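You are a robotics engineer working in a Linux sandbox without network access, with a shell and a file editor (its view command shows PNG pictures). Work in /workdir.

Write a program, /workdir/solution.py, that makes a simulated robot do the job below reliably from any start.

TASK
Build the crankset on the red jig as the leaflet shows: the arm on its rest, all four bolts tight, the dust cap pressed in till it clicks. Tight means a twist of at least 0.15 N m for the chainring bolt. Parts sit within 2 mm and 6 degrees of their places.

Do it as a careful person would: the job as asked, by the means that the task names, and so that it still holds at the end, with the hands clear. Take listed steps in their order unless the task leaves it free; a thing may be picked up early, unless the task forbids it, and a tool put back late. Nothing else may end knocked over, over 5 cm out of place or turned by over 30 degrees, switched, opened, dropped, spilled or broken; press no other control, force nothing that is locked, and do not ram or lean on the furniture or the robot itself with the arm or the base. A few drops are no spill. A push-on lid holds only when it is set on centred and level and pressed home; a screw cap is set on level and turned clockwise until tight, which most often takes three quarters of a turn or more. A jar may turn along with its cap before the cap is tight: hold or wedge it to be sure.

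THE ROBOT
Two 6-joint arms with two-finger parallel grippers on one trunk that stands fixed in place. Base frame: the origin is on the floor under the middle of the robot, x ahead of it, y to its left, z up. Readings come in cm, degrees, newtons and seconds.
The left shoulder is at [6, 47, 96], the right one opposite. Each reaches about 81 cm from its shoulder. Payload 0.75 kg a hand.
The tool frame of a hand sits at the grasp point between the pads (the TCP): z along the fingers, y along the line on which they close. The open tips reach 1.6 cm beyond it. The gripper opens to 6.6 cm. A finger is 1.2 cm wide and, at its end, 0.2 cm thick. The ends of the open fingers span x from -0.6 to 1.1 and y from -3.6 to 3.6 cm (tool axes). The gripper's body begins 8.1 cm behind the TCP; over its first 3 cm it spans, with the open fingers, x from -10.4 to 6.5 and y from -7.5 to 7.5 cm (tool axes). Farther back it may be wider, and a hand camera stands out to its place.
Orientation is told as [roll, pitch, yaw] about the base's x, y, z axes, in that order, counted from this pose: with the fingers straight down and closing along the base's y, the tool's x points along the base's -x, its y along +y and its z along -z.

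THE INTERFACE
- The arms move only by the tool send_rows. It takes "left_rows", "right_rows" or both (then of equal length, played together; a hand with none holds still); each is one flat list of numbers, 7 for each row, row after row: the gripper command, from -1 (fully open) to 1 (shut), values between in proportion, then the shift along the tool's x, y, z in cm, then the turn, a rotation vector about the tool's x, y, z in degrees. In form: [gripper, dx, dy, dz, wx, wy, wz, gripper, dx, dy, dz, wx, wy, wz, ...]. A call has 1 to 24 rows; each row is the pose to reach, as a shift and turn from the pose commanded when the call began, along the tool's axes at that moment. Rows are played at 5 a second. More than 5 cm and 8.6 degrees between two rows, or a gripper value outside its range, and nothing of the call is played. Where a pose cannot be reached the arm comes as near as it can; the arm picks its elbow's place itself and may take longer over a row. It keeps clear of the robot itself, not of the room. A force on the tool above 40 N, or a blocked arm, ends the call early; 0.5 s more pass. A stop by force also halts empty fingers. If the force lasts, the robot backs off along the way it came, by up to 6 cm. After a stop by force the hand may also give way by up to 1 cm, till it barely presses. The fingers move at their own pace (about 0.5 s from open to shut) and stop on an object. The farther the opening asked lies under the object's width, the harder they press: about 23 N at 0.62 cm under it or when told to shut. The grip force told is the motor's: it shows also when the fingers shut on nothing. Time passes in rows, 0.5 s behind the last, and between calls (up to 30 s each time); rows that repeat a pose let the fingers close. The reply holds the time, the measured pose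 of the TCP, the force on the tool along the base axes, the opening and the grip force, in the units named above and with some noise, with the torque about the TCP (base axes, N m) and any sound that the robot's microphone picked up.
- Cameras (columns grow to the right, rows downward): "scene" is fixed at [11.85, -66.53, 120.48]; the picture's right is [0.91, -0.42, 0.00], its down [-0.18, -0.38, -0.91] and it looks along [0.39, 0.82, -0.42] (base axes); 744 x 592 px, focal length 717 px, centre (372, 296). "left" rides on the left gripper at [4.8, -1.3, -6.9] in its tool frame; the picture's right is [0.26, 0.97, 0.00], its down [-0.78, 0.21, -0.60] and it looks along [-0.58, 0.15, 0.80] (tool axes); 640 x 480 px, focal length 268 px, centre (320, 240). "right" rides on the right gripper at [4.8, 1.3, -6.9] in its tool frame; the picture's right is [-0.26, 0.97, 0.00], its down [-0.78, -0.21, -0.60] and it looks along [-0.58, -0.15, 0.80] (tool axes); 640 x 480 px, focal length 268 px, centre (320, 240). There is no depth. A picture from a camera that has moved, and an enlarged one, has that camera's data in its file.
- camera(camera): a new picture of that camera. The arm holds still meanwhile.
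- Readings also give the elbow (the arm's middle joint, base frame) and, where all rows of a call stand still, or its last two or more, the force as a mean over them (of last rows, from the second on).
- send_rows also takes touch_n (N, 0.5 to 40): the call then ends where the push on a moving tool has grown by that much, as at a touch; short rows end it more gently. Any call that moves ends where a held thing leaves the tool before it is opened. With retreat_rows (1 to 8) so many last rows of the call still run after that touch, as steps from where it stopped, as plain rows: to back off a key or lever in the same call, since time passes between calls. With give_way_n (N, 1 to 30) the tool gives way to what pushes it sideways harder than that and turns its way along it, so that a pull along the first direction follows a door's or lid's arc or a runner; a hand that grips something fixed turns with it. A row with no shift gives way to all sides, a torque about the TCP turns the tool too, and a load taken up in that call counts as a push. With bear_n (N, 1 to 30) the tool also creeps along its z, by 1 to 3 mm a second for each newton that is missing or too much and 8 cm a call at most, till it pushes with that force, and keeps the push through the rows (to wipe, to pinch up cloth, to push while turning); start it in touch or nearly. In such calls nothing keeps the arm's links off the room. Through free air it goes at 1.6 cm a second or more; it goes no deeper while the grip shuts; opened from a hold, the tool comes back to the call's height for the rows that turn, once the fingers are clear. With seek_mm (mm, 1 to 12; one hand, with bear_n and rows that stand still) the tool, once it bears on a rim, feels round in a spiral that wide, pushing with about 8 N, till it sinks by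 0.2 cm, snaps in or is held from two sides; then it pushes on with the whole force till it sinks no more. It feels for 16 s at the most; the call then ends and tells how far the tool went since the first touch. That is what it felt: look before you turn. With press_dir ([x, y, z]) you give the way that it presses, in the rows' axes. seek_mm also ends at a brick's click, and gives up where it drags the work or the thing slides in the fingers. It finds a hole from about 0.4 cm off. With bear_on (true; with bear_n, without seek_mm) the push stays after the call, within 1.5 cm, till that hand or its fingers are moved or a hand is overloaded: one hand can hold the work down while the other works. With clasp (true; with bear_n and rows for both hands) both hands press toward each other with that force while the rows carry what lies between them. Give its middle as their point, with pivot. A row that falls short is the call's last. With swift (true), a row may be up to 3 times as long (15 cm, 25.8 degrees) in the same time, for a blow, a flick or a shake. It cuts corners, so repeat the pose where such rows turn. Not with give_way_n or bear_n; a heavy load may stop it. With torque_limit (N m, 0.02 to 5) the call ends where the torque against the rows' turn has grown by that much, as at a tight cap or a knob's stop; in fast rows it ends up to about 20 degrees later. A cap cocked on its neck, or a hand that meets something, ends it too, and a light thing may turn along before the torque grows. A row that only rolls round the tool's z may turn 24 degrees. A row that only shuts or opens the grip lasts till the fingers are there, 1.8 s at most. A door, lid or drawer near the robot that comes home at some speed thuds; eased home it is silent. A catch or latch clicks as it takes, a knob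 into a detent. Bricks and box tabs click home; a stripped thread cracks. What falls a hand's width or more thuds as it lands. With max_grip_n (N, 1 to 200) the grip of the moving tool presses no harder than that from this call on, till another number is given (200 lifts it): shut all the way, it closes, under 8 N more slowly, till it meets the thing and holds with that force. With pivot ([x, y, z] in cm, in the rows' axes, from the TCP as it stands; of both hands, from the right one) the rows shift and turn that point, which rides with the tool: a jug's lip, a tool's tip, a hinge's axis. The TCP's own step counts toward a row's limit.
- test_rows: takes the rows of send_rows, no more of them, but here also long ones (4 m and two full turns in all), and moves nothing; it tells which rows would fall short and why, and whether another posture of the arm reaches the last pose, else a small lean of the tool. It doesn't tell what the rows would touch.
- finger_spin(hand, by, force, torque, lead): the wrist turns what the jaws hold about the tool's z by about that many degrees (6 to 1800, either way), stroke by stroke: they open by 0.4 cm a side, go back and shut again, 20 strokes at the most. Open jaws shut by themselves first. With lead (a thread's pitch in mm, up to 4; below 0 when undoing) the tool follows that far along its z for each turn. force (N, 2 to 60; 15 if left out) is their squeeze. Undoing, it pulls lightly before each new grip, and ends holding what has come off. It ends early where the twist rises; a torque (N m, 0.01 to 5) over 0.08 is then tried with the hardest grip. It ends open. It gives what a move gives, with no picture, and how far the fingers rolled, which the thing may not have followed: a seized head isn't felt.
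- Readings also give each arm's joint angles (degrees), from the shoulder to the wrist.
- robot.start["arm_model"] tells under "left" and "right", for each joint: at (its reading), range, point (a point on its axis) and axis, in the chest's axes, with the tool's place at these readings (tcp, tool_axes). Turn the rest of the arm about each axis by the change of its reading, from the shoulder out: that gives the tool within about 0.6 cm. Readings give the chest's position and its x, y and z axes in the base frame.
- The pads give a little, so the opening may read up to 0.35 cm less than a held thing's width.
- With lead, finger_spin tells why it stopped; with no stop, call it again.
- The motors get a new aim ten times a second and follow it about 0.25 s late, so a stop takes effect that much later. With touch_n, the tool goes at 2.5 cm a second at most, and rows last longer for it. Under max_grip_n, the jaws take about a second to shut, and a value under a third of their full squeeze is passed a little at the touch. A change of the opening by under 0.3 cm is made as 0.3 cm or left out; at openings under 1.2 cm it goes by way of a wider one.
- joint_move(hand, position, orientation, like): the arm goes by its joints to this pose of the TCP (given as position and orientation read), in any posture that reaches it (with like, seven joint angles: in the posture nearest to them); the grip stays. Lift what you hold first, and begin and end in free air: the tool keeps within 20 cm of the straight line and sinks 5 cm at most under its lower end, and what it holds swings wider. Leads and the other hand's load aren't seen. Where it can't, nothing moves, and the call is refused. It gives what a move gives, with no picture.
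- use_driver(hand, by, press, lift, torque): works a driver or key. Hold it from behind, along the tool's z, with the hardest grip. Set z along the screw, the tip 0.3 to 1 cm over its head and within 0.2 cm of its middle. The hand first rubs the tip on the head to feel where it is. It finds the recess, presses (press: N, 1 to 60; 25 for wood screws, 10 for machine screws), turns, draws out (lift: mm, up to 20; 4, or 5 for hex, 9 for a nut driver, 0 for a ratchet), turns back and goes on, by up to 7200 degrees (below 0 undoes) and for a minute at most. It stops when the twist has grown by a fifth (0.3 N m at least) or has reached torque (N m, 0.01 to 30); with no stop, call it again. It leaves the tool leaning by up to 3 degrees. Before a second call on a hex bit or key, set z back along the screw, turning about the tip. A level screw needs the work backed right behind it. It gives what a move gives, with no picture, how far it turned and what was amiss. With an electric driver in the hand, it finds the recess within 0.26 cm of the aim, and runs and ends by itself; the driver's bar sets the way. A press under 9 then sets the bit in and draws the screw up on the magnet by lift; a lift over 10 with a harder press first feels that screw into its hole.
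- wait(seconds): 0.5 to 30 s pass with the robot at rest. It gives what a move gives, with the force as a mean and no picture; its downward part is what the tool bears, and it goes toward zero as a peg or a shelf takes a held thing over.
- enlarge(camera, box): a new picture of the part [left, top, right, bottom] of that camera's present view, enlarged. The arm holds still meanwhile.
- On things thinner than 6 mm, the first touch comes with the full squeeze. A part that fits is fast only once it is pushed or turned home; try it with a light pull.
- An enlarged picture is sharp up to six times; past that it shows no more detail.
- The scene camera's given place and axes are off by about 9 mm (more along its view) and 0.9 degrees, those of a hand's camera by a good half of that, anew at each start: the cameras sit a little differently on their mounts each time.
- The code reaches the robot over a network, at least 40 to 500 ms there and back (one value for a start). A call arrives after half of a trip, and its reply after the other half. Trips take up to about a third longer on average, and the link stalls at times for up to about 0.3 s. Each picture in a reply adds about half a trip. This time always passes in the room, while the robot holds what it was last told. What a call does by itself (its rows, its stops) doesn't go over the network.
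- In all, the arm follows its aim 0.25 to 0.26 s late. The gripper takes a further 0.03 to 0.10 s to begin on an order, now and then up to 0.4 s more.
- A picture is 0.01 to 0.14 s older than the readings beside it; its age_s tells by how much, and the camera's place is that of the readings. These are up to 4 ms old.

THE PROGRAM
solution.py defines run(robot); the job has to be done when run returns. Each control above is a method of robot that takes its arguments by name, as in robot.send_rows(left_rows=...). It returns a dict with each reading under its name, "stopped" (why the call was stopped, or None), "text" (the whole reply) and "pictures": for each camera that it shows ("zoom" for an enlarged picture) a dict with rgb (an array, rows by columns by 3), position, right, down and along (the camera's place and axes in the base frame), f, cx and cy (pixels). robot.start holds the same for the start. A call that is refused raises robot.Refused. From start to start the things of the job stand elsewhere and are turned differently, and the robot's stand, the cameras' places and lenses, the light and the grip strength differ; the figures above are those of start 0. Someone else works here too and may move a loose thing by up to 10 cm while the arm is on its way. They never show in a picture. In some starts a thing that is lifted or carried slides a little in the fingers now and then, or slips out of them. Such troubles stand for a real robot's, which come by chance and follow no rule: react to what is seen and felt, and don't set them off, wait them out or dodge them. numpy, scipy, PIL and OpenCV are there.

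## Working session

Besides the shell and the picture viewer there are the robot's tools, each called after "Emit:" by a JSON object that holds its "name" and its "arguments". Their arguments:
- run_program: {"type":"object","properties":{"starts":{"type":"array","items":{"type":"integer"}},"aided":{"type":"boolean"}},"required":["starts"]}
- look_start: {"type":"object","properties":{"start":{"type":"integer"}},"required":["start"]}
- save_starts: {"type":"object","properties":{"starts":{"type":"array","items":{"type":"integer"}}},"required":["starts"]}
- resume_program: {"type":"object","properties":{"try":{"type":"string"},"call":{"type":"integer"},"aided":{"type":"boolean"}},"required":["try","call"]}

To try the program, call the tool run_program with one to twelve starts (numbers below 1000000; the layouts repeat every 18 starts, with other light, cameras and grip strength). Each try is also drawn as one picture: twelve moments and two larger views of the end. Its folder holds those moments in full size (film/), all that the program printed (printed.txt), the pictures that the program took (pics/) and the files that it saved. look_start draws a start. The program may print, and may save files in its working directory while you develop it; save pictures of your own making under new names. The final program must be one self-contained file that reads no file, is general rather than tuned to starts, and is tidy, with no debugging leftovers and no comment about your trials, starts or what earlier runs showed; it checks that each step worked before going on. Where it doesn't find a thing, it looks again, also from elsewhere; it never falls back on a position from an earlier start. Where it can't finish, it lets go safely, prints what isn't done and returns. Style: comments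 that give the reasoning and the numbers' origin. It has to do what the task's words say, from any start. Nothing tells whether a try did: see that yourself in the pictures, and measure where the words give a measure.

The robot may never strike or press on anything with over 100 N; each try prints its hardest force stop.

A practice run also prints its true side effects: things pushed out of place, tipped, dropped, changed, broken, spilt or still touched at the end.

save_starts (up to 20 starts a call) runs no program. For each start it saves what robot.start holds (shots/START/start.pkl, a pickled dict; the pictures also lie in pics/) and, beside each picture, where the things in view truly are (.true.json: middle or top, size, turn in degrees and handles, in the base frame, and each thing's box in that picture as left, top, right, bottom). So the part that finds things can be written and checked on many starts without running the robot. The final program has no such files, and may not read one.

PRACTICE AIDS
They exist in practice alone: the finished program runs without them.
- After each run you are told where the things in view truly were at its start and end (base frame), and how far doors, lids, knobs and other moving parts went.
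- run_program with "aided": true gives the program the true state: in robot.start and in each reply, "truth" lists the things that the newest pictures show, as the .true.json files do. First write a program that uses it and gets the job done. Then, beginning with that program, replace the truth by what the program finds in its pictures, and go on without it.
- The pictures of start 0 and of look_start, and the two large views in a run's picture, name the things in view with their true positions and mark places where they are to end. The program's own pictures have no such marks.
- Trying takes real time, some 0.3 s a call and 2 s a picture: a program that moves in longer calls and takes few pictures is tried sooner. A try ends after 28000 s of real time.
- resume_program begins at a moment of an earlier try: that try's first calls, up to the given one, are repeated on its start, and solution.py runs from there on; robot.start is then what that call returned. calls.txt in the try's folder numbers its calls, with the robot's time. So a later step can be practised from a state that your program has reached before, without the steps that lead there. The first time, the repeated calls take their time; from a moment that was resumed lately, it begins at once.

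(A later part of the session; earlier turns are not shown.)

```bash
cd /workdir; cat src/k_job.py; cat src/z_run.py
```

```text
# ---------------------------------------------------------------------------------------------
# The job, in the leaflet's order.
# ---------------------------------------------------------------------------------------------

TRIES = 7
THREAD_PITCH = 0.125
THREAD_START = 0.26  # a bolt drops this far into its nut before the thread takes it
THREAD_LENGTH = NUT_TOP - THREAD_START - BOLT_SEAT
CAP_SEAT = CRANK_SEAT + HUB_TOP - PLUG_LENGTH
STROKE_OPENING = BOLT.width + 0.7
STROKE_GRIP = (SHANK_LENGTH + 0.15) * UP  # low on the head, since the fingers creep up as they turn
STROKE_PRESS = 0.2  # they also press down, or they would lift the nut out of its pocket

JIG_SHIFT = 4.2  # nothing may end over 5 cm out of place
# Pulled by the near post on the rest's side, the jig trails straight toward the left shoulder.
JIG = Kind("jig", jig_shape, 2 * POST_RADIUS, 360, JIG_BLOCKS[:1], lambda h: (HOLES[3] + 2.3 * UP, 1))

# Where loose parts may lie, and from where to look for them, in the crank board's frame.
LOOSE_ZONE = np.array([(-11, -2, 0, 36, 17.5, 0, 0, 0)])
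STATIONS = ([("right", x, y) for x, y in ((-10, -10), (10, -10), (-26, -9), (13, 4), (-22, 7))]
            + [("left", x, y) for x, y in ((-26, -10), (-38, -6), (-24, 7))])


class Job(Mechanic):
    def __init__(self, robot):
        super().__init__(robot)
        self.jig = self.jig_home = self.hole_angles = None
        self.upset = False  # whether the last thing tried went wrong

    def steps(self):
        """(what, whether later steps depend on it, method, arguments)."""
        def four(text, step, vital=True):
            return [(f"{text} {i + 1}", vital, step, i) for i in range(4)]

        bolts = zip(four("bolt", self.fit_bolt), four("running down bolt", self.run_down))
        return ([("finding the jig and the crank board", True, self.get_bearings),
                 ("finding the sleeve nuts and the dust cap", True, self.survey),
                 ("finding the chainrings", True, self.find_rings),
                 ("drawing the jig within reach", False, self.draw_jig_near)]
                + four("sleeve nut", self.fit_nut)
                + [("small chainring", True, self.fit_plate, SMALL_RING, POST_TOP)]
                + four("spacer", self.fit_spacer)
                + [("large chainring", True, self.fit_plate, LARGE_RING, LARGE_RING_SEAT),
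                   ("crank", True, self.fit_plate, CRANK, CRANK_SEAT)]
                + [step for pair in bolts for step in pair]
                + [("taking the hex key", False, self.take_key),
                   ("handing the hex key over", False, self.key_to_left)]
                + four("tightening bolt", self.tighten, False)
                + [("handing the hex key back", False, self.key_to_right),
                   ("putting the hex key away", False, self.return_key),
                   ("dust cap", True, self.fit_cap), ("pressing the dust cap in", False, self.press_cap),
                   ("pushing the jig back", False, self.push_jig_back)])

    def of_kind(self, kind):
        return [part for part in self.parts if part.kind.upright is kind]

    def hole(self, i, level):
        """The i-th post, farthest first, at a height over the table; x points outward."""
        return self.jig @ turn(2, self.hole_angles[i]) @ shift(5.2, 0, level)

    def place_jig(self, pose):
        """Enter the jig where it is seen, with all that is on it."""
        pose = flat(*pose[:2, 3], TABLE, yaw_of(pose))
        for part in self.parts:
            if part.fitted:
                part.pose = pose @ inv(self.jig) @ part.pose
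        self.jig = pose
        self.furnish("jig", pose, JIG_BLOCKS)

    def find_jig(self):
        """The jig stands loose, and may have been pushed."""
        arm = self.left
        view = arm.look() if arm.load else self.look_from(arm, apply(self.jig, (4, 0, 3)), 14)
        if self.of_kind(CRANK)[0].fitted:
            guess = raised(self.jig, CRANK_SEAT)
            found = find(view, crank_shape, guess, (0.7, 0.7, 0.1, 0.2, 0.2, 3), count=1500)
            if found.share < 0.35:
                found = match(view, CRANK, guess, 5)
        else:
            found = find_slab(view, redness, jig_shape, PLATE, PLATE_TOP, self.jig, 1.5, 0.1)
        show("jig", view, (crank_shape if self.of_kind(CRANK)[0].fitted else jig_shape, found.pose))  # DEV
        dbg("  jig", found.share, to_steps(inv(self.jig) @ found.pose))  # DEV
        if found.share > 0.3:
            self.place_jig(found.pose)

    def get_bearings(self):
        left, right = self.arms
        for arm in self.arms:
            arm.anchor()
        if self.jig is None:
            self.place_jig(self.learn_arm(left, redness, jig_shape, PLATE, PLATE_TOP, JIG_BLOCKS,
                                          JIG_SIGHTS))
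            self.jig_home = self.jig
        self.hole_angles = sorted(HOLE_ANGLES, key=lambda a: -norm(apply(self.jig, polar(5.2, a)) - left.base))
        board = self.learn_arm(right, woodness, board_shape, BOARD, BOARD_TOP, BOARD_BLOCKS,
                               BOARD_SIGHTS)
        self.furnish("board", board, BOARD_BLOCKS)
        # Each arm's own frame may be a cm off; the jig, seen by both, brings them together.
        end = np.array([14.0, 0.0, PLATE_TOP])
        view = self.look_from(right, apply(self.jig, end), 24)
        found = find_slab(view, redness, jig_shape, PLATE, PLATE_TOP, self.jig, 1.2, 0.1)
        gap = (apply(self.jig, end) - apply(found.pose, end)) * (1, 1, 0) * (found.share > 0.25)
        show("cross", view, (jig_shape, found.pose))  # DEV
        dbg("  cross", found.share, apply(self.jig, end) - apply(found.pose, end), yaw_of(self.jig) - yaw_of(found.pose))  # DEV
        right.base, self.board = right.base + gap, shift(*gap) @ board
        self.furnish("board", self.board, BOARD_BLOCKS)
        self.parts = [Part(kind, self.board @ place) for kind, places in
                      ((SPACER, SPACER_PEGS), (BOLT, BOLT_CUPS), (CRANK, [CRANK_STAND]))
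                      for place in places]

    def sweep(self):
        """Views of all the ground where loose parts may lie, then the same from two other sides."""
        for swing in (0, 45, -45):
            for side, x, y in STATIONS:
                try:
                    view = self.look_from(getattr(self, side), apply(self.board, (x, y, 0)), 17, swing)
                except Unreachable:
                    continue
                show("over", view)  # DEV
                self.map_table(view)
                yield view

    def survey(self):
        def missing():
            return [kind for kind, count in ((NUT, 4), (CAP, 1)) if len(self.of_kind(kind)) < count]

        zone = placed(self.board, LOOSE_ZONE)[0]
        for i, view in enumerate(self.sweep()):
            for part in self.small_parts(view, missing(), zone) if missing() else ():
                if part.kind.upright in missing():
                    self.parts.append(part)
                if not missing():
                    break
            if i >= 2 and not missing():  # the first three views also show where the table is bare
                break
        if missing():
            raise Unreachable(f"a {missing()[0].name} is nowhere to be seen")
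        self.parts.sort(key=lambda part: norm(part.pose[:3, 3] - self.left.base))

    def search(self, part, radius=13.0):
        """A small part that is not near where it was may have rolled anywhere."""
        try:
            super().search(part, radius)
        except Unreachable:
            zone = placed(self.board, LOOSE_ZONE)[0] + (0, 0, 0, 0, 0, 10, 0, 0)
            for view in self.sweep() if part.kind.small else ():
                for found in self.small_parts(view, [part.kind.upright], zone):
                    part.kind, part.pose, part.lost = found.kind, found.pose, False
                    return
            raise

    def find_rings(self):
        """Their board lies beyond the jig's left end, the small ring first."""
        small = Part(SMALL_RING, self.jig @ shift(-20, -3, RING_STAND))
        self.search(small, 11)
        large = Part(LARGE_RING, shift(*polar(-RING_SPACING, yaw_of(self.jig))) @ small.pose)
        self.search(large, 9)
        x, y, _ = small.pose[:3, 3] - large.pose[:3, 3]
        middle = (small.pose[:2, 3] + large.pose[:2, 3]) / 2
        self.furnish("rings", flat(*middle, TABLE, np.degrees(np.arctan2(y, x))),
                     RING_BOARD_BLOCKS)
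        self.parts += [small, large]

    def draw_jig_near(self):
        """The hex key has to stand upright, and so nearly do fingers that turn a bolt beside the
        crank's arm.  Where the farthest bolt is too far for that, the jig is drawn toward the
        shoulder, or as the ring board lets it; if it can be helped, so little that it may stay."""
        arm, far = self.left, apply(self.jig_home, polar(5.2, self.hole_angles[0]))
        if arm.reach(far) < KEY_REACH[0]:
            return
        way = JIG_SHIFT if arm.reach(far) - JIG_SHIFT < KEY_REACH[-1] else arm.reach(far) - KEY_REACH[0]
        moves = polar(-way, arm.bearing(far) + np.arange(0, 61, 5))
        gaps = clearance(self.furniture["rings"], np.c_[PLATE, np.ones(4), np.zeros(4)],
                         [shift(*move) @ self.jig_home for move in moves])
        move = moves[np.argmax(gaps.clip(None, 0.8))]
        goal = shift(*move) @ self.jig_home
        if norm((goal - self.jig)[:2, 3]) < 0.7:
            return
        swept = widened(np.vstack([placed(shift(*(-back * move)) @ goal, JIG.blocks)
                                   for back in (0, 0.3, 0.6)]), 1.0)
        if way > JIG_SHIFT:
            self.shelve_crank(raised(goal, CRANK_SEAT), swept)
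        self.clear_away(swept)
        self.use(arm)
        # The joints' friction reads as some 30 N on a long arm, so the hand leans to shorten it.
        tools = self.jig @ JIG.grasps
        cost = (self.grasp_costs(arm, Part(JIG, self.jig), self.jig)
                + ((norm(wrist_of(tools) - arm.base, axis=-1) - 48).clip(0) / 3) ** 2)
        if not np.isfinite(cost.min()):
            raise Unreachable("the jig's post cannot be reached")
        target = tools[np.unravel_index(np.argmin(cost), cost.shape)]
        dbg("  post", np.array(np.unravel_index(np.argmin(cost), cost.shape)) * (10, 5), cost.min(), norm(wrist_of(target) - arm.base))  # DEV
        arm.travel(self.room(), raised(target, 3.5), opening=JIG.width + 1.4)
        arm.go(raised(target, 1.5), target, pace=2)
        arm.settle(target, (0.2, 0.2))
        arm.grip(0)
        if not self.holds(arm, JIG):
            raise Mishap("the jig's post is not in the fingers")
        held = inv(arm.tool) @ self.jig
        try:
            arm.drag((goal - self.jig)[:3, 3])
        finally:
            self.place_jig(arm.tool @ held)
        arm.grip(JIG.width + 1.4)
        arm.go(raised(arm.tool, 3.5), free=False)
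        self.find_jig()
        dbg("  drawn", to_steps(inv(self.jig_home) @ self.jig), to_steps(inv(self.jig_home) @ goal))  # DEV

    def shelve_crank(self, goal, swept):
        """A jig that is drawn far covers the only ground where the crank can change hands.  So
        the left hand gets the crank first, and lays it down to the side."""
        crank = self.of_kind(CRANK)[0]
        if crank.lost:
            self.search(crank)
        if crank.pose[2, 3] > TABLE + 1:
            self.bring_in_reach(crank, goal)
        if clearance(swept, underside(CRANK.blocks), crank.pose) < 0:
            self.map_table(self.look_from(self.left, apply(self.jig_home, (-28, -15, 0)), 20))
            there = self.grasp_costs(self.left, crank, goal)
            cost, arm, spot = self.best_detour(crank, there, [self.left], swept)
            dbg("  shelve", cost, spot[:3, 3], yaw_of(spot))  # DEV
            if not np.isfinite(cost):
                raise Unreachable("the crank cannot be laid aside")
            self.move(arm, crank, spot)

    def push_jig_back(self):
        """The loaded jig takes over 20 N, more than the soft waist gives.  So it is walked: a push
        near one end of the plate's side takes little over half of that."""
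        def astray():
            marks = np.array([(0, 0, 0), (*PLATE.mean(0), 0)])
            gaps = norm(apply(self.jig, marks) - apply(self.jig_home, marks), axis=1)
            return gaps.max() > JIG_SHIFT + 0.4

        if self.jig is None or not astray():
            return
        self.find_jig()
        for _ in range(9):
            if not astray():
                return
            if place_of(inv(self.jig) @ self.jig_home)[1] < 1:
                break
            # Turned by over 14 degrees, or the other way, a corner would meet the ring board.
            turned = wrap(yaw_of(self.jig) - yaw_of(self.jig_home))
            self.swing_jig(*((-5.3, 10.7, -14 - turned) if turned > -7 else (13.0, -1.6, -turned)))
        if astray():
            raise Unreachable("the jig is not back in its place")

    def swing_jig(self, x, pivot, angle):
        """Shut fingers push on the plate's near side at x; friction leaves it a pivot farther along.
        They lean so as to get under the rings, but not so that the wrist comes straight."""
        arm, normal, balls = self.left, self.jig[:3, 1], hand_balls(0.0)
        way = self.jig[:3, :3] @ (-PLATE[0, 1], x - pivot, 0) * np.radians(angle)
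        tools = self.jig @ np.array([grasp_at(np.array([x, PLATE[0, 1] - 0.6, 0.55]), heading, lean)
                                     for heading in range(0, 121, 5) for lean in LEANS[:-1]])
        cost = (np.maximum(arm.strain(shift(*(-1.4 * normal)) @ tools), arm.strain(shift(*way) @ tools))
                + 10 * (0.1 - clearance(self.room(), balls[balls[:, 3] > 1.5], tools)).clip(0))
        if not np.isfinite(cost.min()):
            raise Unreachable("the jig's side cannot be reached")
        target = tools[np.argmin(cost)]
        dbg("  push", np.array(divmod(np.argmin(cost), len(LEANS) - 1)) * 5, cost.min(), arm.joints_for(target))  # DEV
        before = shift(*(-1.4 * normal)) @ target
        arm.travel(self.room(), raised(before, 3), opening=0.0)
        arm.go(before, pace=1.5)
        arm.go(target, pace=1.0, free=False)
        try:
            arm.drag(way)
        finally:
            angle *= -arm.miss(target, TIP)[:3] @ way / (way @ way)
            self.place_jig(self.jig @ flat(pivot, 0, 0, angle) @ shift(-pivot))
        back = shift(*(-1.5 * normal)) @ arm.tool
        arm.go(back, back @ shift(z=-5), free=False)
        self.find_jig()
        dbg("  swung", angle, to_steps(inv(self.jig_home) @ self.jig))  # DEV

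    def fit_part(self, part, goal, entry, landmark, place, drop=0.15, **options):
        """Fetch a part, put it in its place, and look that it is there.  It drops the last bit,
        since fingers that press on a ring outside the posts would tip it off the nuts."""
        arm, goal = self.left, self.fetch(part, goal)
        tapper = self.insert(arm, goal, entry, landmark, place, **options)
        if entry - drop > 0.45:
            depth = tapper.play([tapper.level(d, 1) for d in np.linspace(0.5, entry - drop, 3)])[2]
            dbg("  seat", depth, entry)  # DEV
        self.let_go(arm)
        part.pose = goal
        found = self.sight(arm, part, 0.4)
        if found.share < 0.3:  # its neighbours hide some of it
            part.lost = True
            raise Mishap(f"the {part.kind.name} has not stayed in its place")
        if found.share > GOOD_SHARE and norm(found.pose[:3, 3] - goal[:3, 3]) > 0.3 + 0.3 * (part.kind is CAP):
            part.pose = found.pose
            raise Mishap(f"the {part.kind.name} is not seated")
        part.fitted = True

    def fit_nut(self, i):
        post = flat(*self.hole(i, POST_TOP)[:3, 3], yaw_of(self.jig))
        try:
            self.fit_part(self.of_kind(NUT)[i], post @ flat(0, 0, -FLANGE, 30), FLANGE, post_shape, post)
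        except Unreachable as mishap:
            crank = self.of_kind(CRANK)[0]
            if crank.pose[2, 3] < TABLE + 1:
                raise
            self.bring_in_reach(crank, raised(self.jig, CRANK_SEAT))  # it has to leave its stand anyway
            if crank.pose[2, 3] > TABLE + 1:
                raise
            raise Mishap(f"{mishap}, but the crank is now out of the way") from mishap

    def fit_spacer(self, i):
        self.fit_part(self.of_kind(SPACER)[i], self.hole(i, SPACER_SEAT), NUT_TOP - SPACER_SEAT,
                      lambda eye: barrel_shape(eye, SPACER_SEAT - NUT_SEAT), self.hole(i, NUT_SEAT),
                      drop=0.5)

    def fit_plate(self, kind, level):
        """A ring or the crank goes over all four nuts; the crank would hide them from the camera."""
        self.fit_part(self.of_kind(kind)[0], raised(self.jig, level), NUT_TOP - level,
                      stack_shape(level), self.jig, aside=(-2.2 * (kind is CRANK), 0, 0))

    def fit_bolt(self, i):
        """Once in, a bolt must not be lifted, as its nut would come along; so it feels its depth."""
        ledge = self.hole(i, 0)[:3, :3] @ (0.75, 0, SPIDER_TOP - NUT_TOP)
        self.fit_part(self.of_kind(BOLT)[i], self.hole(i, NUT_TOP - THREAD_START), THREAD_START,
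                      lobe_shape(self.hole_angles[i]), self.hole(i, NUT_SEAT), ledge=ledge)

    def fit_cap(self):
        self.abandon_key()
        self.park(self.right)
        self.left.heard_click = False
        self.fit_part(self.of_kind(CAP)[0], raised(self.jig, CAP_SEAT + 0.3), 0.3, hub_shape,
                      raised(self.jig, CRANK_SEAT))

    def best_stroke(self, room, seat):
        """Its cost, the lean, and the headings from which and to which the fingers turn a bolt.

        The hand's balls have a margin of some 0.25 cm, which may be used up beside the crank's arm.
        """
        tools = seat @ np.array([[grasp_at(STROKE_GRIP, h, lean) for lean in LEANS] for h in HEADINGS])
        lack = -clearance(room, hand_balls(STROKE_OPENING), tools)
        cost = (self.left.strain(tools, 1.0) + (LEANS / 30) ** 2
                + np.where(lack < 0.6, 25 * (lack - 0.1).clip(0), np.inf))
        options = []
        for span in (20, 30, 40, 50, 70, 100, 150):  # a swift row turns by 25 degrees at most
            worst = np.max([np.roll(cost, -k, 0) for k in range(span // HEADING_STEP + 1)], 0)
            i, j = np.unravel_index(np.argmin(worst), worst.shape)
            options.append((worst[i, j] + 150 / span, LEANS[j], HEADINGS[i] + span, HEADINGS[i]))
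        dbg("  strokes", min(options))  # DEV
        return min(options)

    def run_down(self, i):
        """Turn a bolt with the fingers till it is seated, and as tight as they get it."""
        arm, part, seat = self.left, self.of_kind(BOLT)[i], self.hole(i, BOLT_SEAT)
        cost, lean, first, last = self.best_stroke(self.room(part), seat)
        if not np.isfinite(cost):
            raise Unreachable("the fingers have no room to turn a bolt")
        span, opening = first - last, STROKE_OPENING

        def hand(heading, height=0.0):
            return raised(seat, height) @ grasp_at(STROKE_GRIP, heading, lean)

        def head():
            """The bolt's pose, seen from above; pictures put it some 0.1 cm too high."""
            arm.travel(self.room(), raised(hand(first - span / 2), 3.8), opening=opening)
            view = arm.zoom(ball(apply(seat, 1.7 * UP), 1.7))
            found = max((find(view, head_shape, raised(seat, z), (0.12, 0.12, 0.15, 0.1, 0.1, 0.01))
                         for z in (0.1, 0.45, 0.8)), key=lambda f: f.share)
            show("head", view, (head_shape, found.pose))  # DEV
            dbg("  head", found.share, to_steps(inv(seat) @ found.pose))  # DEV
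            if found.share < GOOD_SHARE:
                raise Mishap("a bolt's head is not to be seen")
            return found.pose

        def strokes(heights):
            """The wrist trails the fingers by about a row, so it rests that long at either end.
            A gentle grip (some 9 N) slips on a seated head without shoving the jig."""
            rows, forth = [], np.linspace(first, last, int(np.ceil(span / 25)) + 1)
            for height, lower in zip(heights, [*heights[1:], 0]):
                rows += [(h, height - STROKE_PRESS, 0.9) for h in (*forth[1:], last)]
                rows += [(h, lower + 0.05, opening) for h in (*forth[-2::-1], first)]
            aims, _ = arm.commands([hand(h, height) for h, height, _ in rows])
            arm.send(aims, [row[2] for row in rows], swift=True)

        def recess():
            view = arm.zoom(ball(apply(seat, BOLT_LENGTH * UP), 1.2))
            return yaw_of(self.see_head(view, seat, (0.0, 0.2, 0.4)))

        def twist(start, end):
            arm.send(arm.commands([hand(h, -STROKE_PRESS) for h in np.linspace(start, end, 6)])[0])

        def wring():
            """One slow stroke with the hardest grip; tells whether the bolt has stayed behind.

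            The recess looks the same every 60 degrees, so it is judged after 40 at most.
            """
            middle = max(last, first - 40)
            arm.grip(0)
            before = recess()
            twist(first, middle)
            seated = wrap(before - recess() - 20, 60) + 20 < 0.4 * (first - middle)
            dbg("  wring", seated, arm.width, arm.reply["left_grip_force"], np.dot(arm.reply["left_ft_torque"], arm.tool[:3, 2]), wrap(yaw_of(arm.tool) - yaw_of(hand(first))), TRUTH(seat[:3, 3]))  # DEV
            if seated and middle > last:
                twist(middle, max(last, first - 70))
            arm.grip(opening)
            arm.go(hand(first), free=False)
            return seated

        x, y, z = place_of(head())
        left = THREAD_LENGTH if z - seat[2, 3] > 0.7 else max(z - seat[2, 3] - 0.15, 0)
        seat = flat(x, y, seat[2, 3], yaw_of(seat))
        arm.go(raised(hand(first, left), 2.5), hand(first, left), pace=2.5)
        # Each stroke loses some 3 degrees, and up to half a turn passes before the thread takes.
        strokes(np.arange(left, -THREAD_PITCH / 2, -THREAD_PITCH * (span - 3) / 360).clip(0))
        for _ in range(10):
            if wring():
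                break
            strokes([0] * (150 // span))
        arm.go(raised(arm.tool, 2.5), free=False)
        part.pose = head()
        if part.pose[2, 3] - seat[2, 3] > 0.3:
            raise Mishap("a bolt has not gone all the way down")
        if norm(part.pose[:2, 3] - self.hole(i, 0)[:2, 3]) > 0.25:
            self.find_jig()
            part.pose = self.hole(i, part.pose[2, 3] - TABLE)

    def tighten(self, i):
        """The twist has to read twice what is asked, or a third more after a long turn: from where
        the fingers left a bolt, 40 degrees alone add more than is asked."""
        if not self.has_key(self.left):
            raise Unreachable("the hex key is not at hand")
        part, turned = self.of_kind(BOLT)[i], 0.0
        for _ in range(6):
            self.seat_key(part, -self.hole(i, 0)[:3, 0])
            try:
                twist, angle = self.twist_key()
            finally:
                self.draw_key(part)
            part.pose, turned = part.pose @ turn(2, -angle), turned + angle
            dbg("  twisted", twist, turned)  # DEV
            if twist >= (0.2 if turned > 40 else TWIST):
                print(f"Bolt {i + 1} is tight: the wrist reads {twist:.2f} N m.")
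                return
        raise Unreachable(f"a bolt has taken only {twist:.2f} N m")

    def press_cap(self):
        """Shut fingers press on the cap's middle, harder each time, till it clicks, and then once
        more, since it may click before it is all the way home."""
        arm, part = self.left, self.of_kind(CAP)[0]
        grasp, _ = self.plan(arm, part, part.pose)
        arm.travel(self.room(), raised(part.pose @ grasp, 3.5), opening=CAP.width + GAP)
        found = self.sight(arm, part, 0.5)
        target = raised(found.pose @ grasp, CAP_HEIGHT - 0.68 + 0.1)
        arm.go(raised(target, 1.5), opening=0.0)
        for force in (10, 16, 22, 28):
            clicked = arm.heard_click
            arm.go(raised(target, 0.6), target, pace=1.0, free=False)
            arm.settle(target, (0.15, 0.2))
            arm.bear_down(force)
            dbg("  pressed", force, arm.miss(target, TIP), arm.heard_click)  # DEV
            if clicked and force > 10:
                break
        arm.go(raised(target, 3.0), free=False)
        arm.grip(CAP.width + GAP)
        self.sight(arm, part, 0.5)  # DEV
        if not arm.heard_click:
            raise Mishap("the dust cap has not clicked")

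    def recover(self):
        """After a mishap: get the hands clear, and put down whatever they still hold."""
        for arm in self.arms:
            part = arm.load
            if part and not self.holds(arm, part.kind):
                (x, y, _), arm.load = place_of(arm.tool @ arm.held), None
                if norm(part.pose[:2, 3] - (x, y)) > 2:  # else it has likely fallen back where it was
                    part.pose, part.lost = flat(x, y, part.pose[2, 3]), True
            if arm.load and part.kind is KEY:
                continue  # it has to go back into its holder
            if not arm.load:
                arm.grip(min(6.6, max(arm.opening, arm.width + 0.8, 2.0)))
            if arm.tool[2, 3] < TABLE + 20:
                arm.go(raised(arm.tool, 3.0), pace=1.5, free=False)
            arm.anchor()
            if arm.load and part.kind.small:
                spots, cost = self.spots(part, [arm])
                goals = spots[:, None] @ np.array([turn(2, a) for a in range(0, 360, 30)])
                cost = cost[:, None] + arm.strain(goals @ inv(arm.held))
                self.set_down(arm, goals[np.unravel_index(np.argmin(cost), cost.shape)])
            elif arm.load:
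                self.set_down(arm, part.pose)

    def persist(self, step, *arguments):
        for attempt in range(TRIES):
            try:
                if self.upset:
                    at_jig = self.parts and norm((self.left.tool - self.jig)[:2, 3]) < 11
                    self.recover()
                    if at_jig:
                        self.find_jig()
                    self.upset = False
                return step(*arguments)
            except (Mishap, self.robot.Refused, ValueError, cv2.error) as mishap:
                self.upset = True  # the last two come of a picture in which nothing can be fitted
                dbg("MISHAP", mishap, "" if isinstance(mishap, Mishap) else traceback.format_exc()[-900:])  # DEV
                if isinstance(mishap, Unreachable) or attempt == TRIES - 1:
                    raise Unreachable(mishap) from mishap
                print(f"Trying again: {mishap}.")

    def withdraw(self):
        """Empty hands, away from the work."""
        for action in (self.key_to_right, self.return_key, self.abandon_key, self.push_jig_back,
                       lambda: self.park(self.left), lambda: self.park(self.right)):
            try:
                self.persist(action)
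            except Mishap as mishap:
                print(f"While withdrawing: {mishap}.")


def run(robot):
    job = Job(robot)
    steps, undone = job.steps(), []
    for i, (text, vital, *step) in enumerate(steps):
        try:
            job.persist(*step)
        except Mishap as mishap:
            print(f"Giving up on {text}: {mishap}.")
            undone += [later[0] for later in steps[i:]] if vital else [text]
            if vital:
                break
    job.withdraw()
    print("Not done: " + "; ".join(undone) + "." if undone else "The crankset is built.")
```

```bash
cd /workdir; cat src/g_arm.py
```

```text
# ---------------------------------------------------------------------------------------------
# Moving.  Each soft joint stops short of its command by an angle that depends on the way it
# last ran (friction), so commands lead the wanted angle by that much; the leads are learned.
# ---------------------------------------------------------------------------------------------

FULL_STRETCH = 59.0  # of 60.6 from shoulder to wrist; beyond it, friction reads as over 40 N
PLAY = np.array([0.16, 0.96, 0.5, 0.15, 0.18, 0.18])  # half the friction band of each joint
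STILL = np.array([0.02, 0.02, 0.03, 0.05, 0.04, 0.1])  # smaller steps are not worth making
FINE_JOINTS = (1, 3, 4, 5)  # the long levers of waist and elbow make their steps too coarse
STIFFNESS = np.array([43, 265, 227, 10.4, 37, 10.4])  # N m a radian, measured under load
TIP = np.array([0.32, 0.0, 1.6])  # midway between the fingers' ends, in the tool frame


class Mishap(Exception):
    """A step went wrong and may be tried again."""


class Unreachable(Mishap):
    """A step cannot be done from where things are."""


class Arm(Model):
    def __init__(self, robot, side):
        super().__init__(side)
        self.robot = robot
        self.bias, self.opening, self.learned = np.zeros(3), 6.6, np.zeros(6)
        self.heard_click = False
        self.bumps = []  # poses in which the hand has met something that is not in the model
        self.bend = 1  # the wrist is bent down; -1 while it is bent up, for the hex key
        self.table_rise = 0.0  # how much higher than thought this arm has felt the table
        self.take(robot.start)
        self.aim = self.reading
        self.load = self.held = None  # the part in the fingers, and its pose in the tool frame

    def take(self, reply):
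        self.reply = reply
        self.heard_click |= any(word in str(reply.get("heard")) for word in ("click", "snap"))
        self.reading = read_pose(reply, self.side)
        self.width = reply[self.side + "_width"]
        self.q = backward(self.shoulder, shift(*self.bias) @ self.reading)

    @property
    def tool(self):
        return self.true_pose(self.q)

    def strain(self, tools, above=3.0):
        """How awkward each pose is; infinite where it, or the pose `above` it, is out of reach.

        A nearly straight arm or wrist is close to a singularity, where it moves inexactly.
        """
        _, _, elbow, roll, pitch, spin = np.moveaxis(self.joints_for(tools), -1, 0)
        pitch = pitch * self.bend
        out = wrist_of(tools) - self.base
        stretch = np.maximum(norm(out, axis=-1), norm(out + above * UP, axis=-1))
        cost = (((stretch - 54).clip(0) / 3) ** 2 + ((32 - pitch).clip(0) / 10) ** 2
                + (roll / 70) ** 2 + (spin / 110) ** 2)
        for bump in self.bumps:  # within 4 cm and 30 degrees of it
            cost = cost + 4 * ((norm((tools - bump)[..., :3, 3], axis=-1) < 4)
                               & ((tools * bump)[..., :3, :3].sum((-1, -2)) > 2.73))
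        return np.where((stretch < FULL_STRETCH - 0.2) & (pitch > 13) & (pitch < 120) & (elbow < 168)
                        & (np.abs(roll) < 85) & (np.abs(spin) < 160), cost, np.inf)

    def bearing(self, point):
        return np.degrees(np.arctan2(point[1] - self.base[1], point[0] - self.base[0]))

    def reach(self, point):
        return norm((point - self.base)[:2])

    def slack(self, q):
        """The command under which each joint rests amid its friction band: weight pulls it down."""
        reach = norm((wrist_of(forward(self.shoulder, q)) - self.shoulder)[:2])
        return q + self.learned + np.array([0, -0.025 * reach, -0.5, 0, 0.08, 0])

    def view_from(self, picture):
        """A picture's data tell the hand's pose without the readings' small steady error."""
        view = View(self, picture)
        error = forward(self.shoulder, view.q)[:3, 3] - self.reading[:3, 3] - self.bias
        self.bias = self.bias + (0.15 if self.bias.any() else 1) * error.clip(-0.1, 0.1)
        self.q = view.q
        return view

    def look(self):
        view = self.view_from(self.robot.camera(camera=self.side)["pictures"][self.side])
        self.lens = view.f, view.centre
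        return view

    def zoom(self, points, most=6.0):
        """An enlarged picture that just holds these points."""
        f, centre = self.lens
        p = apply(inv(self.tool @ self.mount), np.reshape(points, (-1, 3)))
        u = centre + f * p[:, :2] / np.maximum(p[:, 2:], 1.0)
        size = np.array([640, 480])
        half = size * np.clip((np.ptp(u, axis=0) / size).max(), 1 / most, 1) / 2
        middle = np.clip((u.min(0) + u.max(0)) / 2, half, size - half)
        box = [int(round(x)) for x in (*(middle - half), *(middle + half))]
        return self.view_from(self.robot.enlarge(camera=self.side, box=box)["pictures"]["zoom"])

    def anchor(self, tool=None):
        """Rows count from a command that is never told; an absolute move makes it known."""
        q = self.slack(self.q if tool is None else self.joints_for(tool))
        aim, mirror = forward(self.shoulder, q), 1 if self.side == "right" else -1
        like = np.insert(q * (mirror, 1, 1, mirror, 1, mirror), 2, 0)  # as the readings count them
        angles = Rotation.from_matrix((aim @ FINGERS_DOWN)[:3, :3]).as_euler("xyz", degrees=True)
        try:
            self.take(self.robot.joint_move(hand=self.side, position=aim[:3, 3].tolist(),
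                                            orientation=angles.tolist(), like=like.tolist()))
        except self.robot.Refused as refusal:
            dbg("REFUSED", refusal)  # DEV
            return  # the command as reckoned stays good to some millimetres
        self.aim = aim

    def send(self, aims, openings=None, **options):
        """Play commanded poses, one to a row or more if it is long, in as few calls as can be."""
        rows, longest = [(self.aim, self.opening)], 3 if options.get("swift") else 1
        for aim, opening in zip(aims, openings or [self.opening] * len(aims)):
            last, step = rows[-1][0], to_steps(inv(rows[-1][0]) @ aim)
            most = 23.5 if norm(step[:5]) < 1e-6 else 8.5  # a mere roll may be faster
            count = int(max(norm(step[:3]) / 4.9, norm(step[3:]) / most) / longest) + 1
            rows += [(last @ from_steps(step * (i + 1) / count), opening) for i in range(count)]
        for first in range(1, len(rows), 24):
            part = rows[first:first + 24]
            numbers = [[np.clip(1 - opening / 3.3, -1, 1), *to_steps(inv(self.aim) @ pose)]
                       for pose, opening in part]
            self.take(self.robot.send_rows(**{self.side + "_rows": np.ravel(numbers).tolist()},
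                                           **options))
            self.aim, self.opening = part[-1]
            if self.reply["stopped"]:
                self.aim = forward(self.shoulder, self.slack(self.q))  # it stays where it is
                if "left the tool" not in self.reply["stopped"]:
                    self.bumps.append(self.tool)
                raise Mishap(f"the {self.side} arm stopped: {self.reply['stopped']}")

    def between(self, start, end, pace):
        """Poses from start to end, `pace` cm or 2.4 times as many degrees apart at most."""
        move = end[:3, 3] - start[:3, 3]
        spin = to_steps(inv(start) @ end)[3:]
        count = max(norm(move) / pace, norm(spin) / min(7.4, 2.4 * pace))
        # The last steps are short, so that the lagging arm cuts no corner and does not overshoot.
        times = np.arange(1, np.ceil(count) + 1) / max(np.ceil(count), 1) if count > 1 else [1.0]
        if norm(move) > 1.5 and pace > 1:
            times = np.r_[times[:-1], 1 - 0.4 / len(times), 1 - 0.12 / len(times), 1]
        poses = [shift(*(t * move)) @ start @ from_steps(np.r_[0, 0, 0, t * spin]) for t in times]
        for i, pose in enumerate(poses):
            out = wrist_of(pose) - self.base
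            poses[i] = shift(*(out * min(0, FULL_STRETCH / norm(out) - 1))) @ pose
        return poses

    def route(self, targets, pace, start=None):
        """Long turns are split as the joints go, since the short way round may pass their stops."""
        poses, here = [], self.tool if start is None else start
        for target in targets:
            qa, qb, origin = self.joints_for(here), self.joints_for(target), place_of(here)
            pieces = int(np.abs(qa - qb)[[0, 3, 5]].sum() / 165) + 1
            for share in np.arange(1, pieces) / pieces:
                middle = self.true_pose(qa + share * (qb - qa))
                middle[:3, 3] = origin + share * (target[:3, 3] - origin)
                poses, here = poses + self.between(here, middle, pace), middle
            poses, here = poses + self.between(here, target, pace), target
        return poses

    def commands(self, poses):
        """Commands that lead each joint by its friction, and the way in which each ran last."""
        aims, turning_point, way = [], self.q.copy(), np.zeros(6)
        for pose in poses:
            q = self.joints_for(pose)
            step = q - turning_point
            runs = (np.abs(step) > STILL) | (step * way > 0)
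            way = np.where(runs, np.sign(step), way)
            turning_point = np.where(runs, q, turning_point)
            aims.append(forward(self.shoulder, self.slack(q) + way * PLAY))
        return aims, way

    def go(self, *targets, pace=3.6, opening=None, free=True):
        """Straight lines through the targets.  In free air, what is missed is learned."""
        before, poses = self.q, self.route(targets, pace)
        aims, way = self.commands(poses)
        self.opening = self.opening if opening is None else opening
        self.send(aims)
        if norm(self.miss(poses[-1], TIP) / (3, 3, 3, 12)) > 1:
            self.aim = forward(self.shoulder, self.slack(self.q))
            raise Mishap(f"the {self.side} hand has not arrived")
        if free:
            wanted = self.joints_for(poses[-1])
            ran = (way != 0) & (np.abs(wanted - before) > 0.3)
            self.learned = self.learned + 0.3 * ran * np.clip(wanted - self.q, -1.5, 1.5)
            self.robot.notes.append(("go", self.side, before, wanted, self.q, way, backward(self.shoulder, self.aim), self.reply["time"], self.load and self.load.kind.name))  # DEV

    def travel(self, blocks, *targets, opening=None):
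        """Up, over and down to the first target, just high enough for the hand and its load."""
        balls = hand_balls(max(self.width, opening or 0))
        if self.load:
            bulk = underside(self.load.kind.blocks)
            balls = np.vstack([balls, np.c_[apply(self.held, bulk[:, :3]), bulk[:, 3]]])
        ends = self.tool, targets[0]
        margin = min(1.5, clearance(blocks, balls, ends).max())
        for level in TABLE + np.arange(2, 24, 1.5):
            corners = [raised(end, level - end[2, 3]) if end[2, 3] < level else end for end in ends]
            crossing = corners[:1] + self.route(corners[1:], 1.5, corners[0])
            if clearance(blocks, balls, crossing).min() >= margin:
                break
        # The arm trails its command and cuts corners, so it goes a little higher on a long way.
        extra = min(1.5, 0.15 * norm(ends[0][:2, 3] - ends[1][:2, 3]))
        corners = [raised(end, level + extra - end[2, 3]) for end in ends if end[2, 3] < level + extra]
        self.go(*corners, *targets, opening=opening)

    def fine_step(self, point, miss, joints=FINE_JOINTS):
        """Joint steps that shift `point` (tool frame) and, with four, turn the heading by `miss`."""
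        tool, slopes, step = self.tool, [], np.zeros(6)
        for joint in joints:
            other = self.true_pose(self.q + 0.01 * np.eye(6)[joint])
            slopes.append(self.miss(other, point, tool)[:len(joints)] / 0.01)
        step[list(joints)] = np.linalg.solve(np.array(slopes).T, miss)
        return step

    def miss(self, target, point, tool=None):
        """The shift of `point` and the turn about the upright that lead to the target."""
        tool = self.tool if tool is None else tool
        return np.r_[apply(target, point) - apply(tool, point), to_steps(target @ inv(tool))[5]]

    def settle(self, target, tolerance):
        """Trim the fingers' ends onto a target; tolerance: (sideways, upright)."""
        tapper, miss = Tapper(self, target, TIP), self.miss(target, TIP)
        for _ in range(4):
            if norm(miss[:2]) < tolerance[0] and abs(miss[2]) < tolerance[1]:
                break
            miss = tapper.tap(0.2, 0.0)
            tapper.deepen(-0.7 * miss[2])
        return miss

    def grip(self, opening, **options):
        self.opening = opening
        self.send([self.aim], **options)

    def roll(self, angle, **options):
        """Turn the last joint alone, clockwise seen from behind."""
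        self.send([self.aim @ turn(2, angle * share) for share in (1 / 3, 2 / 3, 1)], **options)

    def relax(self):
        """Stop pressing: command each joint to where it is."""
        self.send([forward(self.shoulder, self.slack(self.q))])

    def bear_down(self, force):
        """Push straight down with the fingers' ends, then let up.

        Each joint is bent by just its share of the force; a command that merely lay deeper would
        push sideways as well.  A friction of up to 8 N fades while the push lasts.
        """
        q, tip = self.q, apply(self.tool, TIP)
        levers = np.array([(tip - apply(self.true_pose(q + step), TIP))[2]
                           for step in 0.01 * np.eye(6)]) / np.radians(0.01) / 100
        bend = np.degrees(force * levers / STIFFNESS) + PLAY * np.clip(levers / 0.05, -1, 1)
        self.send([forward(self.shoulder, self.slack(q) + share * bend)
                   for share in (0.2, 0.4, 0.55, 0.7, 0.85, 1, 1, 1, 1, 1, 0.6, 0.3, 0)])

    def nod(self, depth):
        """The step that lowers the hand by the shoulder alone; so it does not creep once stopped."""
        return np.degrees(depth / self.reach(self.tool[:3, 3])) * np.eye(6)[1]

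    def sink(self, depth):
        """Gives how far the hand has followed."""
        level = self.tool[2, 3]
        self.send([forward(self.shoulder, backward(self.shoulder, self.aim) + self.nod(depth))])
        return level - self.tool[2, 3]

    def drag(self, way):
        """Pull or push something heavy along the table, in short steps, till it has come this far.

        The load bends the soft joints, so what they lag is added to their commands; not so for
        the shoulder, which would only press down or lift.  A hand that lags far waits for that.
        """
        start, lead, length = self.tool, np.zeros(6), norm(way)
        poses = [shift(*(way * far / length)) @ start for far in np.arange(0.4, length + 1.5, 0.35)]
        aims, i = self.commands(poses)[0], 0
        for _ in range(len(poses) + 20):
            self.send([forward(self.shoulder, backward(self.shoulder, aims[i]) + lead)])
            dbg("   drag", i, self.miss(poses[i], TIP), lead, self.reply[self.side + "_contact_force"])  # DEV
            if -self.miss(start, TIP)[:3] @ way / length > length - 0.15:
                break
            lead += (self.joints_for(poses[i]) - self.q) * (0.4, 0, 0.2, 0.2, 0.2, 0.2)
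            i = min(i + (norm(self.miss(poses[i], TIP)[:2]) < 1.0), len(poses) - 1)
        self.relax()

    def viewpoint(self, blocks, point, distance, swing=0.0, lean=0.0):
        """A pose that points at `point`, as near as may be to this distance, swing and lean."""
        wishes = [(distance + back, swing + aside, more) for back in (0, 3, 7, 12)
                  for aside in range(-45, 46, 15) for more in LEANS]
        poses = np.array([reach_to(point, self.bearing(point) + s, k, d) for d, s, k in wishes])
        cost = 0.3 * self.strain(poses) + (((wishes - np.array([distance, swing, lean]))
                                            / (3, 25, 15)) ** 2).sum(1)
        cost[clearance(blocks, hand_balls(self.opening), poses) < 1.2] = np.inf
        if not np.isfinite(cost.min()):
            raise Unreachable(f"the {self.side} hand cannot look there")
        return poses[np.argmin(cost)]


def reach_to(point, heading, lean, back=0.0):
    """The tool pose with the fingers' ends at `point`, or `back` short of it."""
    return shift(*point) @ tool_axes(heading, lean) @ shift(*(-TIP - back * UP))


def raised(pose, height):
    return shift(0, 0, height) @ pose


class Tapper:
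    """Sets a held part down again and again.  Each move lands some 0.5 mm off at random, more
    than most fits allow, so the mean miss is trimmed away and a lucky tap goes in."""

    def __init__(self, arm, target, point):
        self.arm, self.point, self.target, self.count = arm, point, target, 0
        self.command = arm.slack(arm.q + arm.fine_step(point, arm.miss(target, point)))
        self.down = arm.fine_step(point, [0, 0, -1, 0])
        self.last = arm.slack(arm.q)

    def aim_at(self, target):
        self.command = self.command + self.arm.fine_step(
            self.point, self.arm.miss(target, self.point, self.target))
        self.target = target

    def level(self, depth, way, command=None):
        command = self.command if command is None else command
        return command + depth * self.down + way * PLAY[1] * np.eye(6)[1]

    def deepen(self, depth):
        self.command = self.command + depth * self.down

    def play(self, commands):
        self.arm.send([forward(self.arm.shoulder, c) for c in commands])
        return self.arm.miss(self.target, self.point)

    def land(self):
        """Come down onto a surface near the target, with some 3 N, and let up at once.

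        The last of the way is the shoulder's alone, so that a stopped hand does not creep.
        """
        sink = self.arm.nod(1.0)
        rows = [self.level(-0.4, 1) + depth * sink for depth in (0, 0.3, 0.55, 0.8, 0.8)]
        return self.play([self.level(-0.8, 1)] + rows + [self.level(-0.4, 0) + 0.4 * sink])

    def tap(self, lift, press):
        """Up by `lift`, over, and down till `press` under the target; gives what is missing."""
        rows = [self.level(-lift, -1, self.last)] * (self.count > 0) + [self.level(-lift, -1)]
        miss = self.play(rows + [self.level(depth, 1) for depth in (-lift / 2, min(press, 0.05), press)])
        self.last, self.count = self.command, self.count + 1
        gain = max(0.35, 0.9 / self.count)
        self.command = self.command + self.arm.fine_step(self.point, miss * (gain, gain, 0, gain))
        dbg("     tap", turn(2, -self.arm.q[0])[:3, :3] @ miss[:3] * 10, miss[3])  # DEV
        return miss

    def feel(self, press):
        """Tap till two taps end equally deep, so on a surface; gives its depth under the target."""
        total = 0.0
        for i in range(5):
            depth = self.tap(0.3, press)[2]
            self.aim_at(raised(self.target, -depth))
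            total += depth
            if i and abs(depth) < 0.08:
                break
        return total
```

```bash
cd /workdir; cat src/i_handle.py | sed -n 1,150p; grep -n "LARGE_RING\|PLATE\b\|JIG_BLOCKS\|def ring_grasp\|def plate_grasp" src/d_shapes.py src/f_room.py
```

```text
# ---------------------------------------------------------------------------------------------
# Handling parts: choosing a grasp, taking a part, and setting it down.
# ---------------------------------------------------------------------------------------------

GAP = 1.2  # the fingers open this much wider than the part
PADS = shift(0.32, 0, 1.2)  # where the pads bear, in the tool frame
DETOUR = 2.5  # what setting a part down on the way costs, next to the grasps' awkwardness


def transfers(kind, here, there):
    """The cost of each grasp from here to there, for each turn that leaves the part the same."""
    steps = range(0, len(HEADINGS), kind.period // HEADING_STEP)
    return here[..., None, :, :] + np.stack([np.roll(there, -k, -2) for k in steps], -3)


def cheapest(kind, here, there):
    return transfers(kind, here, there).min((-3, -2, -1))


class Handler(Finder):
    def grasp_costs(self, arm, part, poses, gap=GAP):
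        """What each of a part's grasps costs, with the part at this pose or at each of these."""
        kind = part.kind
        tools = poses[..., None, None, :, :] @ kind.grasps[kind.taken]
        cost = arm.strain(tools) + (LEANS / 30) ** 2
        ok = np.isfinite(cost)
        if ok.any():
            room, balls = self.room(part), hand_balls(kind.width + gap)
            ends = balls[:, 2] > 0
            body = clearance(room, balls[~ends], tools[ok])
            clear = np.minimum(body, clearance(room, balls[ends], tools[ok]) + 0.1) > 0
            cost[ok] += np.where(clear, 2 * (1 - body).clip(0) ** 2, np.inf)
        table = np.full(poses.shape[:-2] + kind.grasps.shape[:2], np.inf)
        table[..., kind.taken, :] = cost
        return table

    def plan(self, arm, part, goal):
        """The best grasp for a transfer, and the goal turned as that grasp needs it."""
        kind = part.kind
        total = transfers(kind, *(self.grasp_costs(arm, part, pose) for pose in (part.pose, goal)))
        k, i, j = np.unravel_index(np.argmin(total), total.shape)
        if not np.isfinite(total[k, i, j]):
            raise Mishap(f"the {kind.name} cannot be reached")
        dbg("  plan", arm.side, total[k, i, j], "lean", LEANS[j])  # DEV
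        return kind.grasps[i, j], goal @ turn(2, k * kind.period)

    def spots(self, part, arms, reserved=NO_BLOCKS):
        """Poses on bare table that suit these arms, and what their want of room costs.

        The crank may jut out over the table's front edge, as long as its feet are on the table.
        """
        kind, known = part.kind, self.bare.copy()
        for slab in self.slabs[1:]:
            known |= within(slab, TABLE_GRID).reshape(known.shape)
        known = cv2.morphologyEx(known, cv2.MORPH_CLOSE, np.ones((5, 5), np.uint8))
        rim = cv2.distanceTransform(np.pad(known, 1), cv2.DIST_L2, 5)[1:-1, 1:-1]
        vacant = (known | (known.cumsum(1) == 0)).astype(np.float32)
        step = 2 if kind.small else 1
        places = TABLE_GRID[::step, ::step][(rim * self.bare)[::step, ::step] > 2.5]
        far = np.max([np.abs(norm((places - arm.base)[:, :2], axis=1) - 45) for arm in arms], 0)
        yaws = np.arange(0, 360, 5 + 10 * kind.small) if kind.period == 360 else [0]
        nearest = np.argsort(far)[:400]
        if not len(nearest):
            raise Unreachable("no bare place on the table has been seen")
        poses = (from_steps(np.pad(places[nearest], ((0, 0), (0, 3))))[:, None]
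                 @ np.array([turn(2, yaw) @ shift(-kind.grip_x) for yaw in yaws])).reshape(-1, 4, 4)
        far, outline = np.repeat(far[nearest], len(yaws)), underside(kind.blocks) + (0, 0, 0.8, 0)

        def least(chart, points, at):
            cells = points[:, :2] @ at[:, :2, :2].transpose(0, 2, 1) + at[:, None, :2, 3]
            return sample(chart, cells - TABLE_GRID[0, 0, :2], cv2.BORDER_CONSTANT).min(1)

        room = np.vstack([self.room(part)[1:], reserved])
        free = least(rim, CRANK_FEET if kind is CRANK else outline, poses) - 0.7
        for points in (outline[::13], outline):  # a few points weed out most poses cheaply
            ok = free > 0.7
            if ok.any():
                free[ok] = np.minimum.reduce([free[ok], 9 * least(vacant, points, poses[ok]),
                                              clearance(room, points, poses[ok])])
        cost = np.where(free > 0.7, 0.3 * (3.5 - free).clip(0) ** 2, np.inf)
        best = np.argsort(far + 2 * cost)[:1400 // kind.taken.sum()]
        return poses[best], cost[best]

    def best_move(self, part, spots, cost):
        """The cheapest way to put a part on one of these spots: its cost, the arm and the spot."""
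        totals = np.array([cost + cheapest(part.kind, self.grasp_costs(arm, part, part.pose),
                                           self.grasp_costs(arm, part, spots)) for arm in self.arms])
        k, i = np.unravel_index(np.argmin(totals), totals.shape)
        return totals[k, i], self.arms[k], spots[i]

    def best_detour(self, part, there, arms, reserved=NO_BLOCKS):
        """The cheapest move to a spot from which the left hand takes a part on to its place."""
        spots, cost = self.spots(part, arms, reserved)
        onward = cheapest(part.kind, self.grasp_costs(self.left, part, spots), there)
        return self.best_move(part, spots, cost + onward + DETOUR)

    def best_way(self, part, goal):
        """Only the left arm reaches the jig.  Where it cannot well take the part there in one
        grasp, either arm first moves the part to a better spot; else the spot given is None."""
        kind, left = part.kind, self.left
        there = self.grasp_costs(left, part, goal)
        direct = cheapest(kind, self.grasp_costs(left, part, part.pose), there), left, None
        if direct[0] < there.min() + DETOUR + 1:
            return direct
        return min(direct, self.best_detour(part, there, self.arms), key=lambda way: way[0])

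    def strewn(self):
        """The small parts that lie on the table itself."""
        return [part for part in self.parts
                if part.kind.small and not part.lost and part.pose[2, 3] < TABLE + 0.5]

    def clear_away(self, reserved):
        """Move the small parts that lie within these blocks."""
        for part in self.strewn():
            if clearance(reserved, underside(part.kind.blocks), part.pose) < 0:
                cost, arm, spot = self.best_move(part, *self.spots(part, self.arms, reserved))
                dbg("  clear", part.kind.name, cost, arm.side, spot[:3, 3])  # DEV
                if np.isfinite(cost):
                    self.move(arm, part, spot)

    def bring_in_reach(self, part, goal):
        cost, arm, spot = self.best_way(part, goal)
        if cost > 3 * DETOUR and not part.kind.small:
            self.overlooked = self.strewn()  # there is little bare table that both arms reach
            try:
                freer, _, place = self.best_way(part, goal)
            finally:
                self.overlooked = []
            if freer < cost - DETOUR:
                self.clear_away(widened(placed(place, part.kind.blocks), 2.5))
                cost, arm, spot = self.best_way(part, goal)
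        dbg("  way", cost, arm.side, spot is not None and (spot[:3, 3], yaw_of(spot)))  # DEV
        if not np.isfinite(cost):
            raise Unreachable(f"the {part.kind.name} cannot be brought to its place")
        if spot is not None:
            self.move(arm, part, spot)

    def stand_up(self, part):
        """A lying part is taken leaning to one side and put down leaning to the other.  Where the
        hand cannot lean that way, it first lays the part down in a better direction."""
        kind, options = part.kind, []
        for arm in self.arms:
            spots, cost = self.spots(part, [arm])
            here, laid = (self.grasp_costs(arm, part, poses) for poses in (part.pose, spots))
            stood = spots[:, None] @ kind.stood
            there = (self.grasp_costs(arm, part, stood) + cost[:, None, None, None]
                     + 3 * np.linspace(0, 1, len(kind.stood))[:, None, None] ** 2)
            direct = cheapest(kind, here, there)
            i, j = np.unravel_index(np.argmin(direct), direct.shape)
            options.append((direct[i, j], arm, stood[i, j], spots[i]))
src/d_shapes.py:10:PLATE = np.array([(-6.18, -6.18), (18.98, -6.18), (18.98, 6.18), (-6.18, 6.18)])
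src/d_shapes.py:40:    edges = [prism(PLATE, 0.2, PLATE_TOP, eye, 22, 0.04), arc((REST_X, 0, REST_TOP), POST_RADIUS, 20)]
src/d_shapes.py:67:LARGE_RING_SEAT = SPACER_SEAT + 0.4
src/d_shapes.py:68:CRANK_SEAT = LARGE_RING_SEAT + RING_THICKNESS
src/d_shapes.py:321:LARGE_RING = Kind("large chainring", ring_shape(40, 6.8, 8.06, 8.35), 1.26, 90,
src/f_room.py:9:JIG_BLOCKS = np.array([(6.4, 0, 0, 12.6, 6.2, 0, 0, PLATE_TOP), (0, 27, 0, 22, 8, 0, 0, 22)]
```

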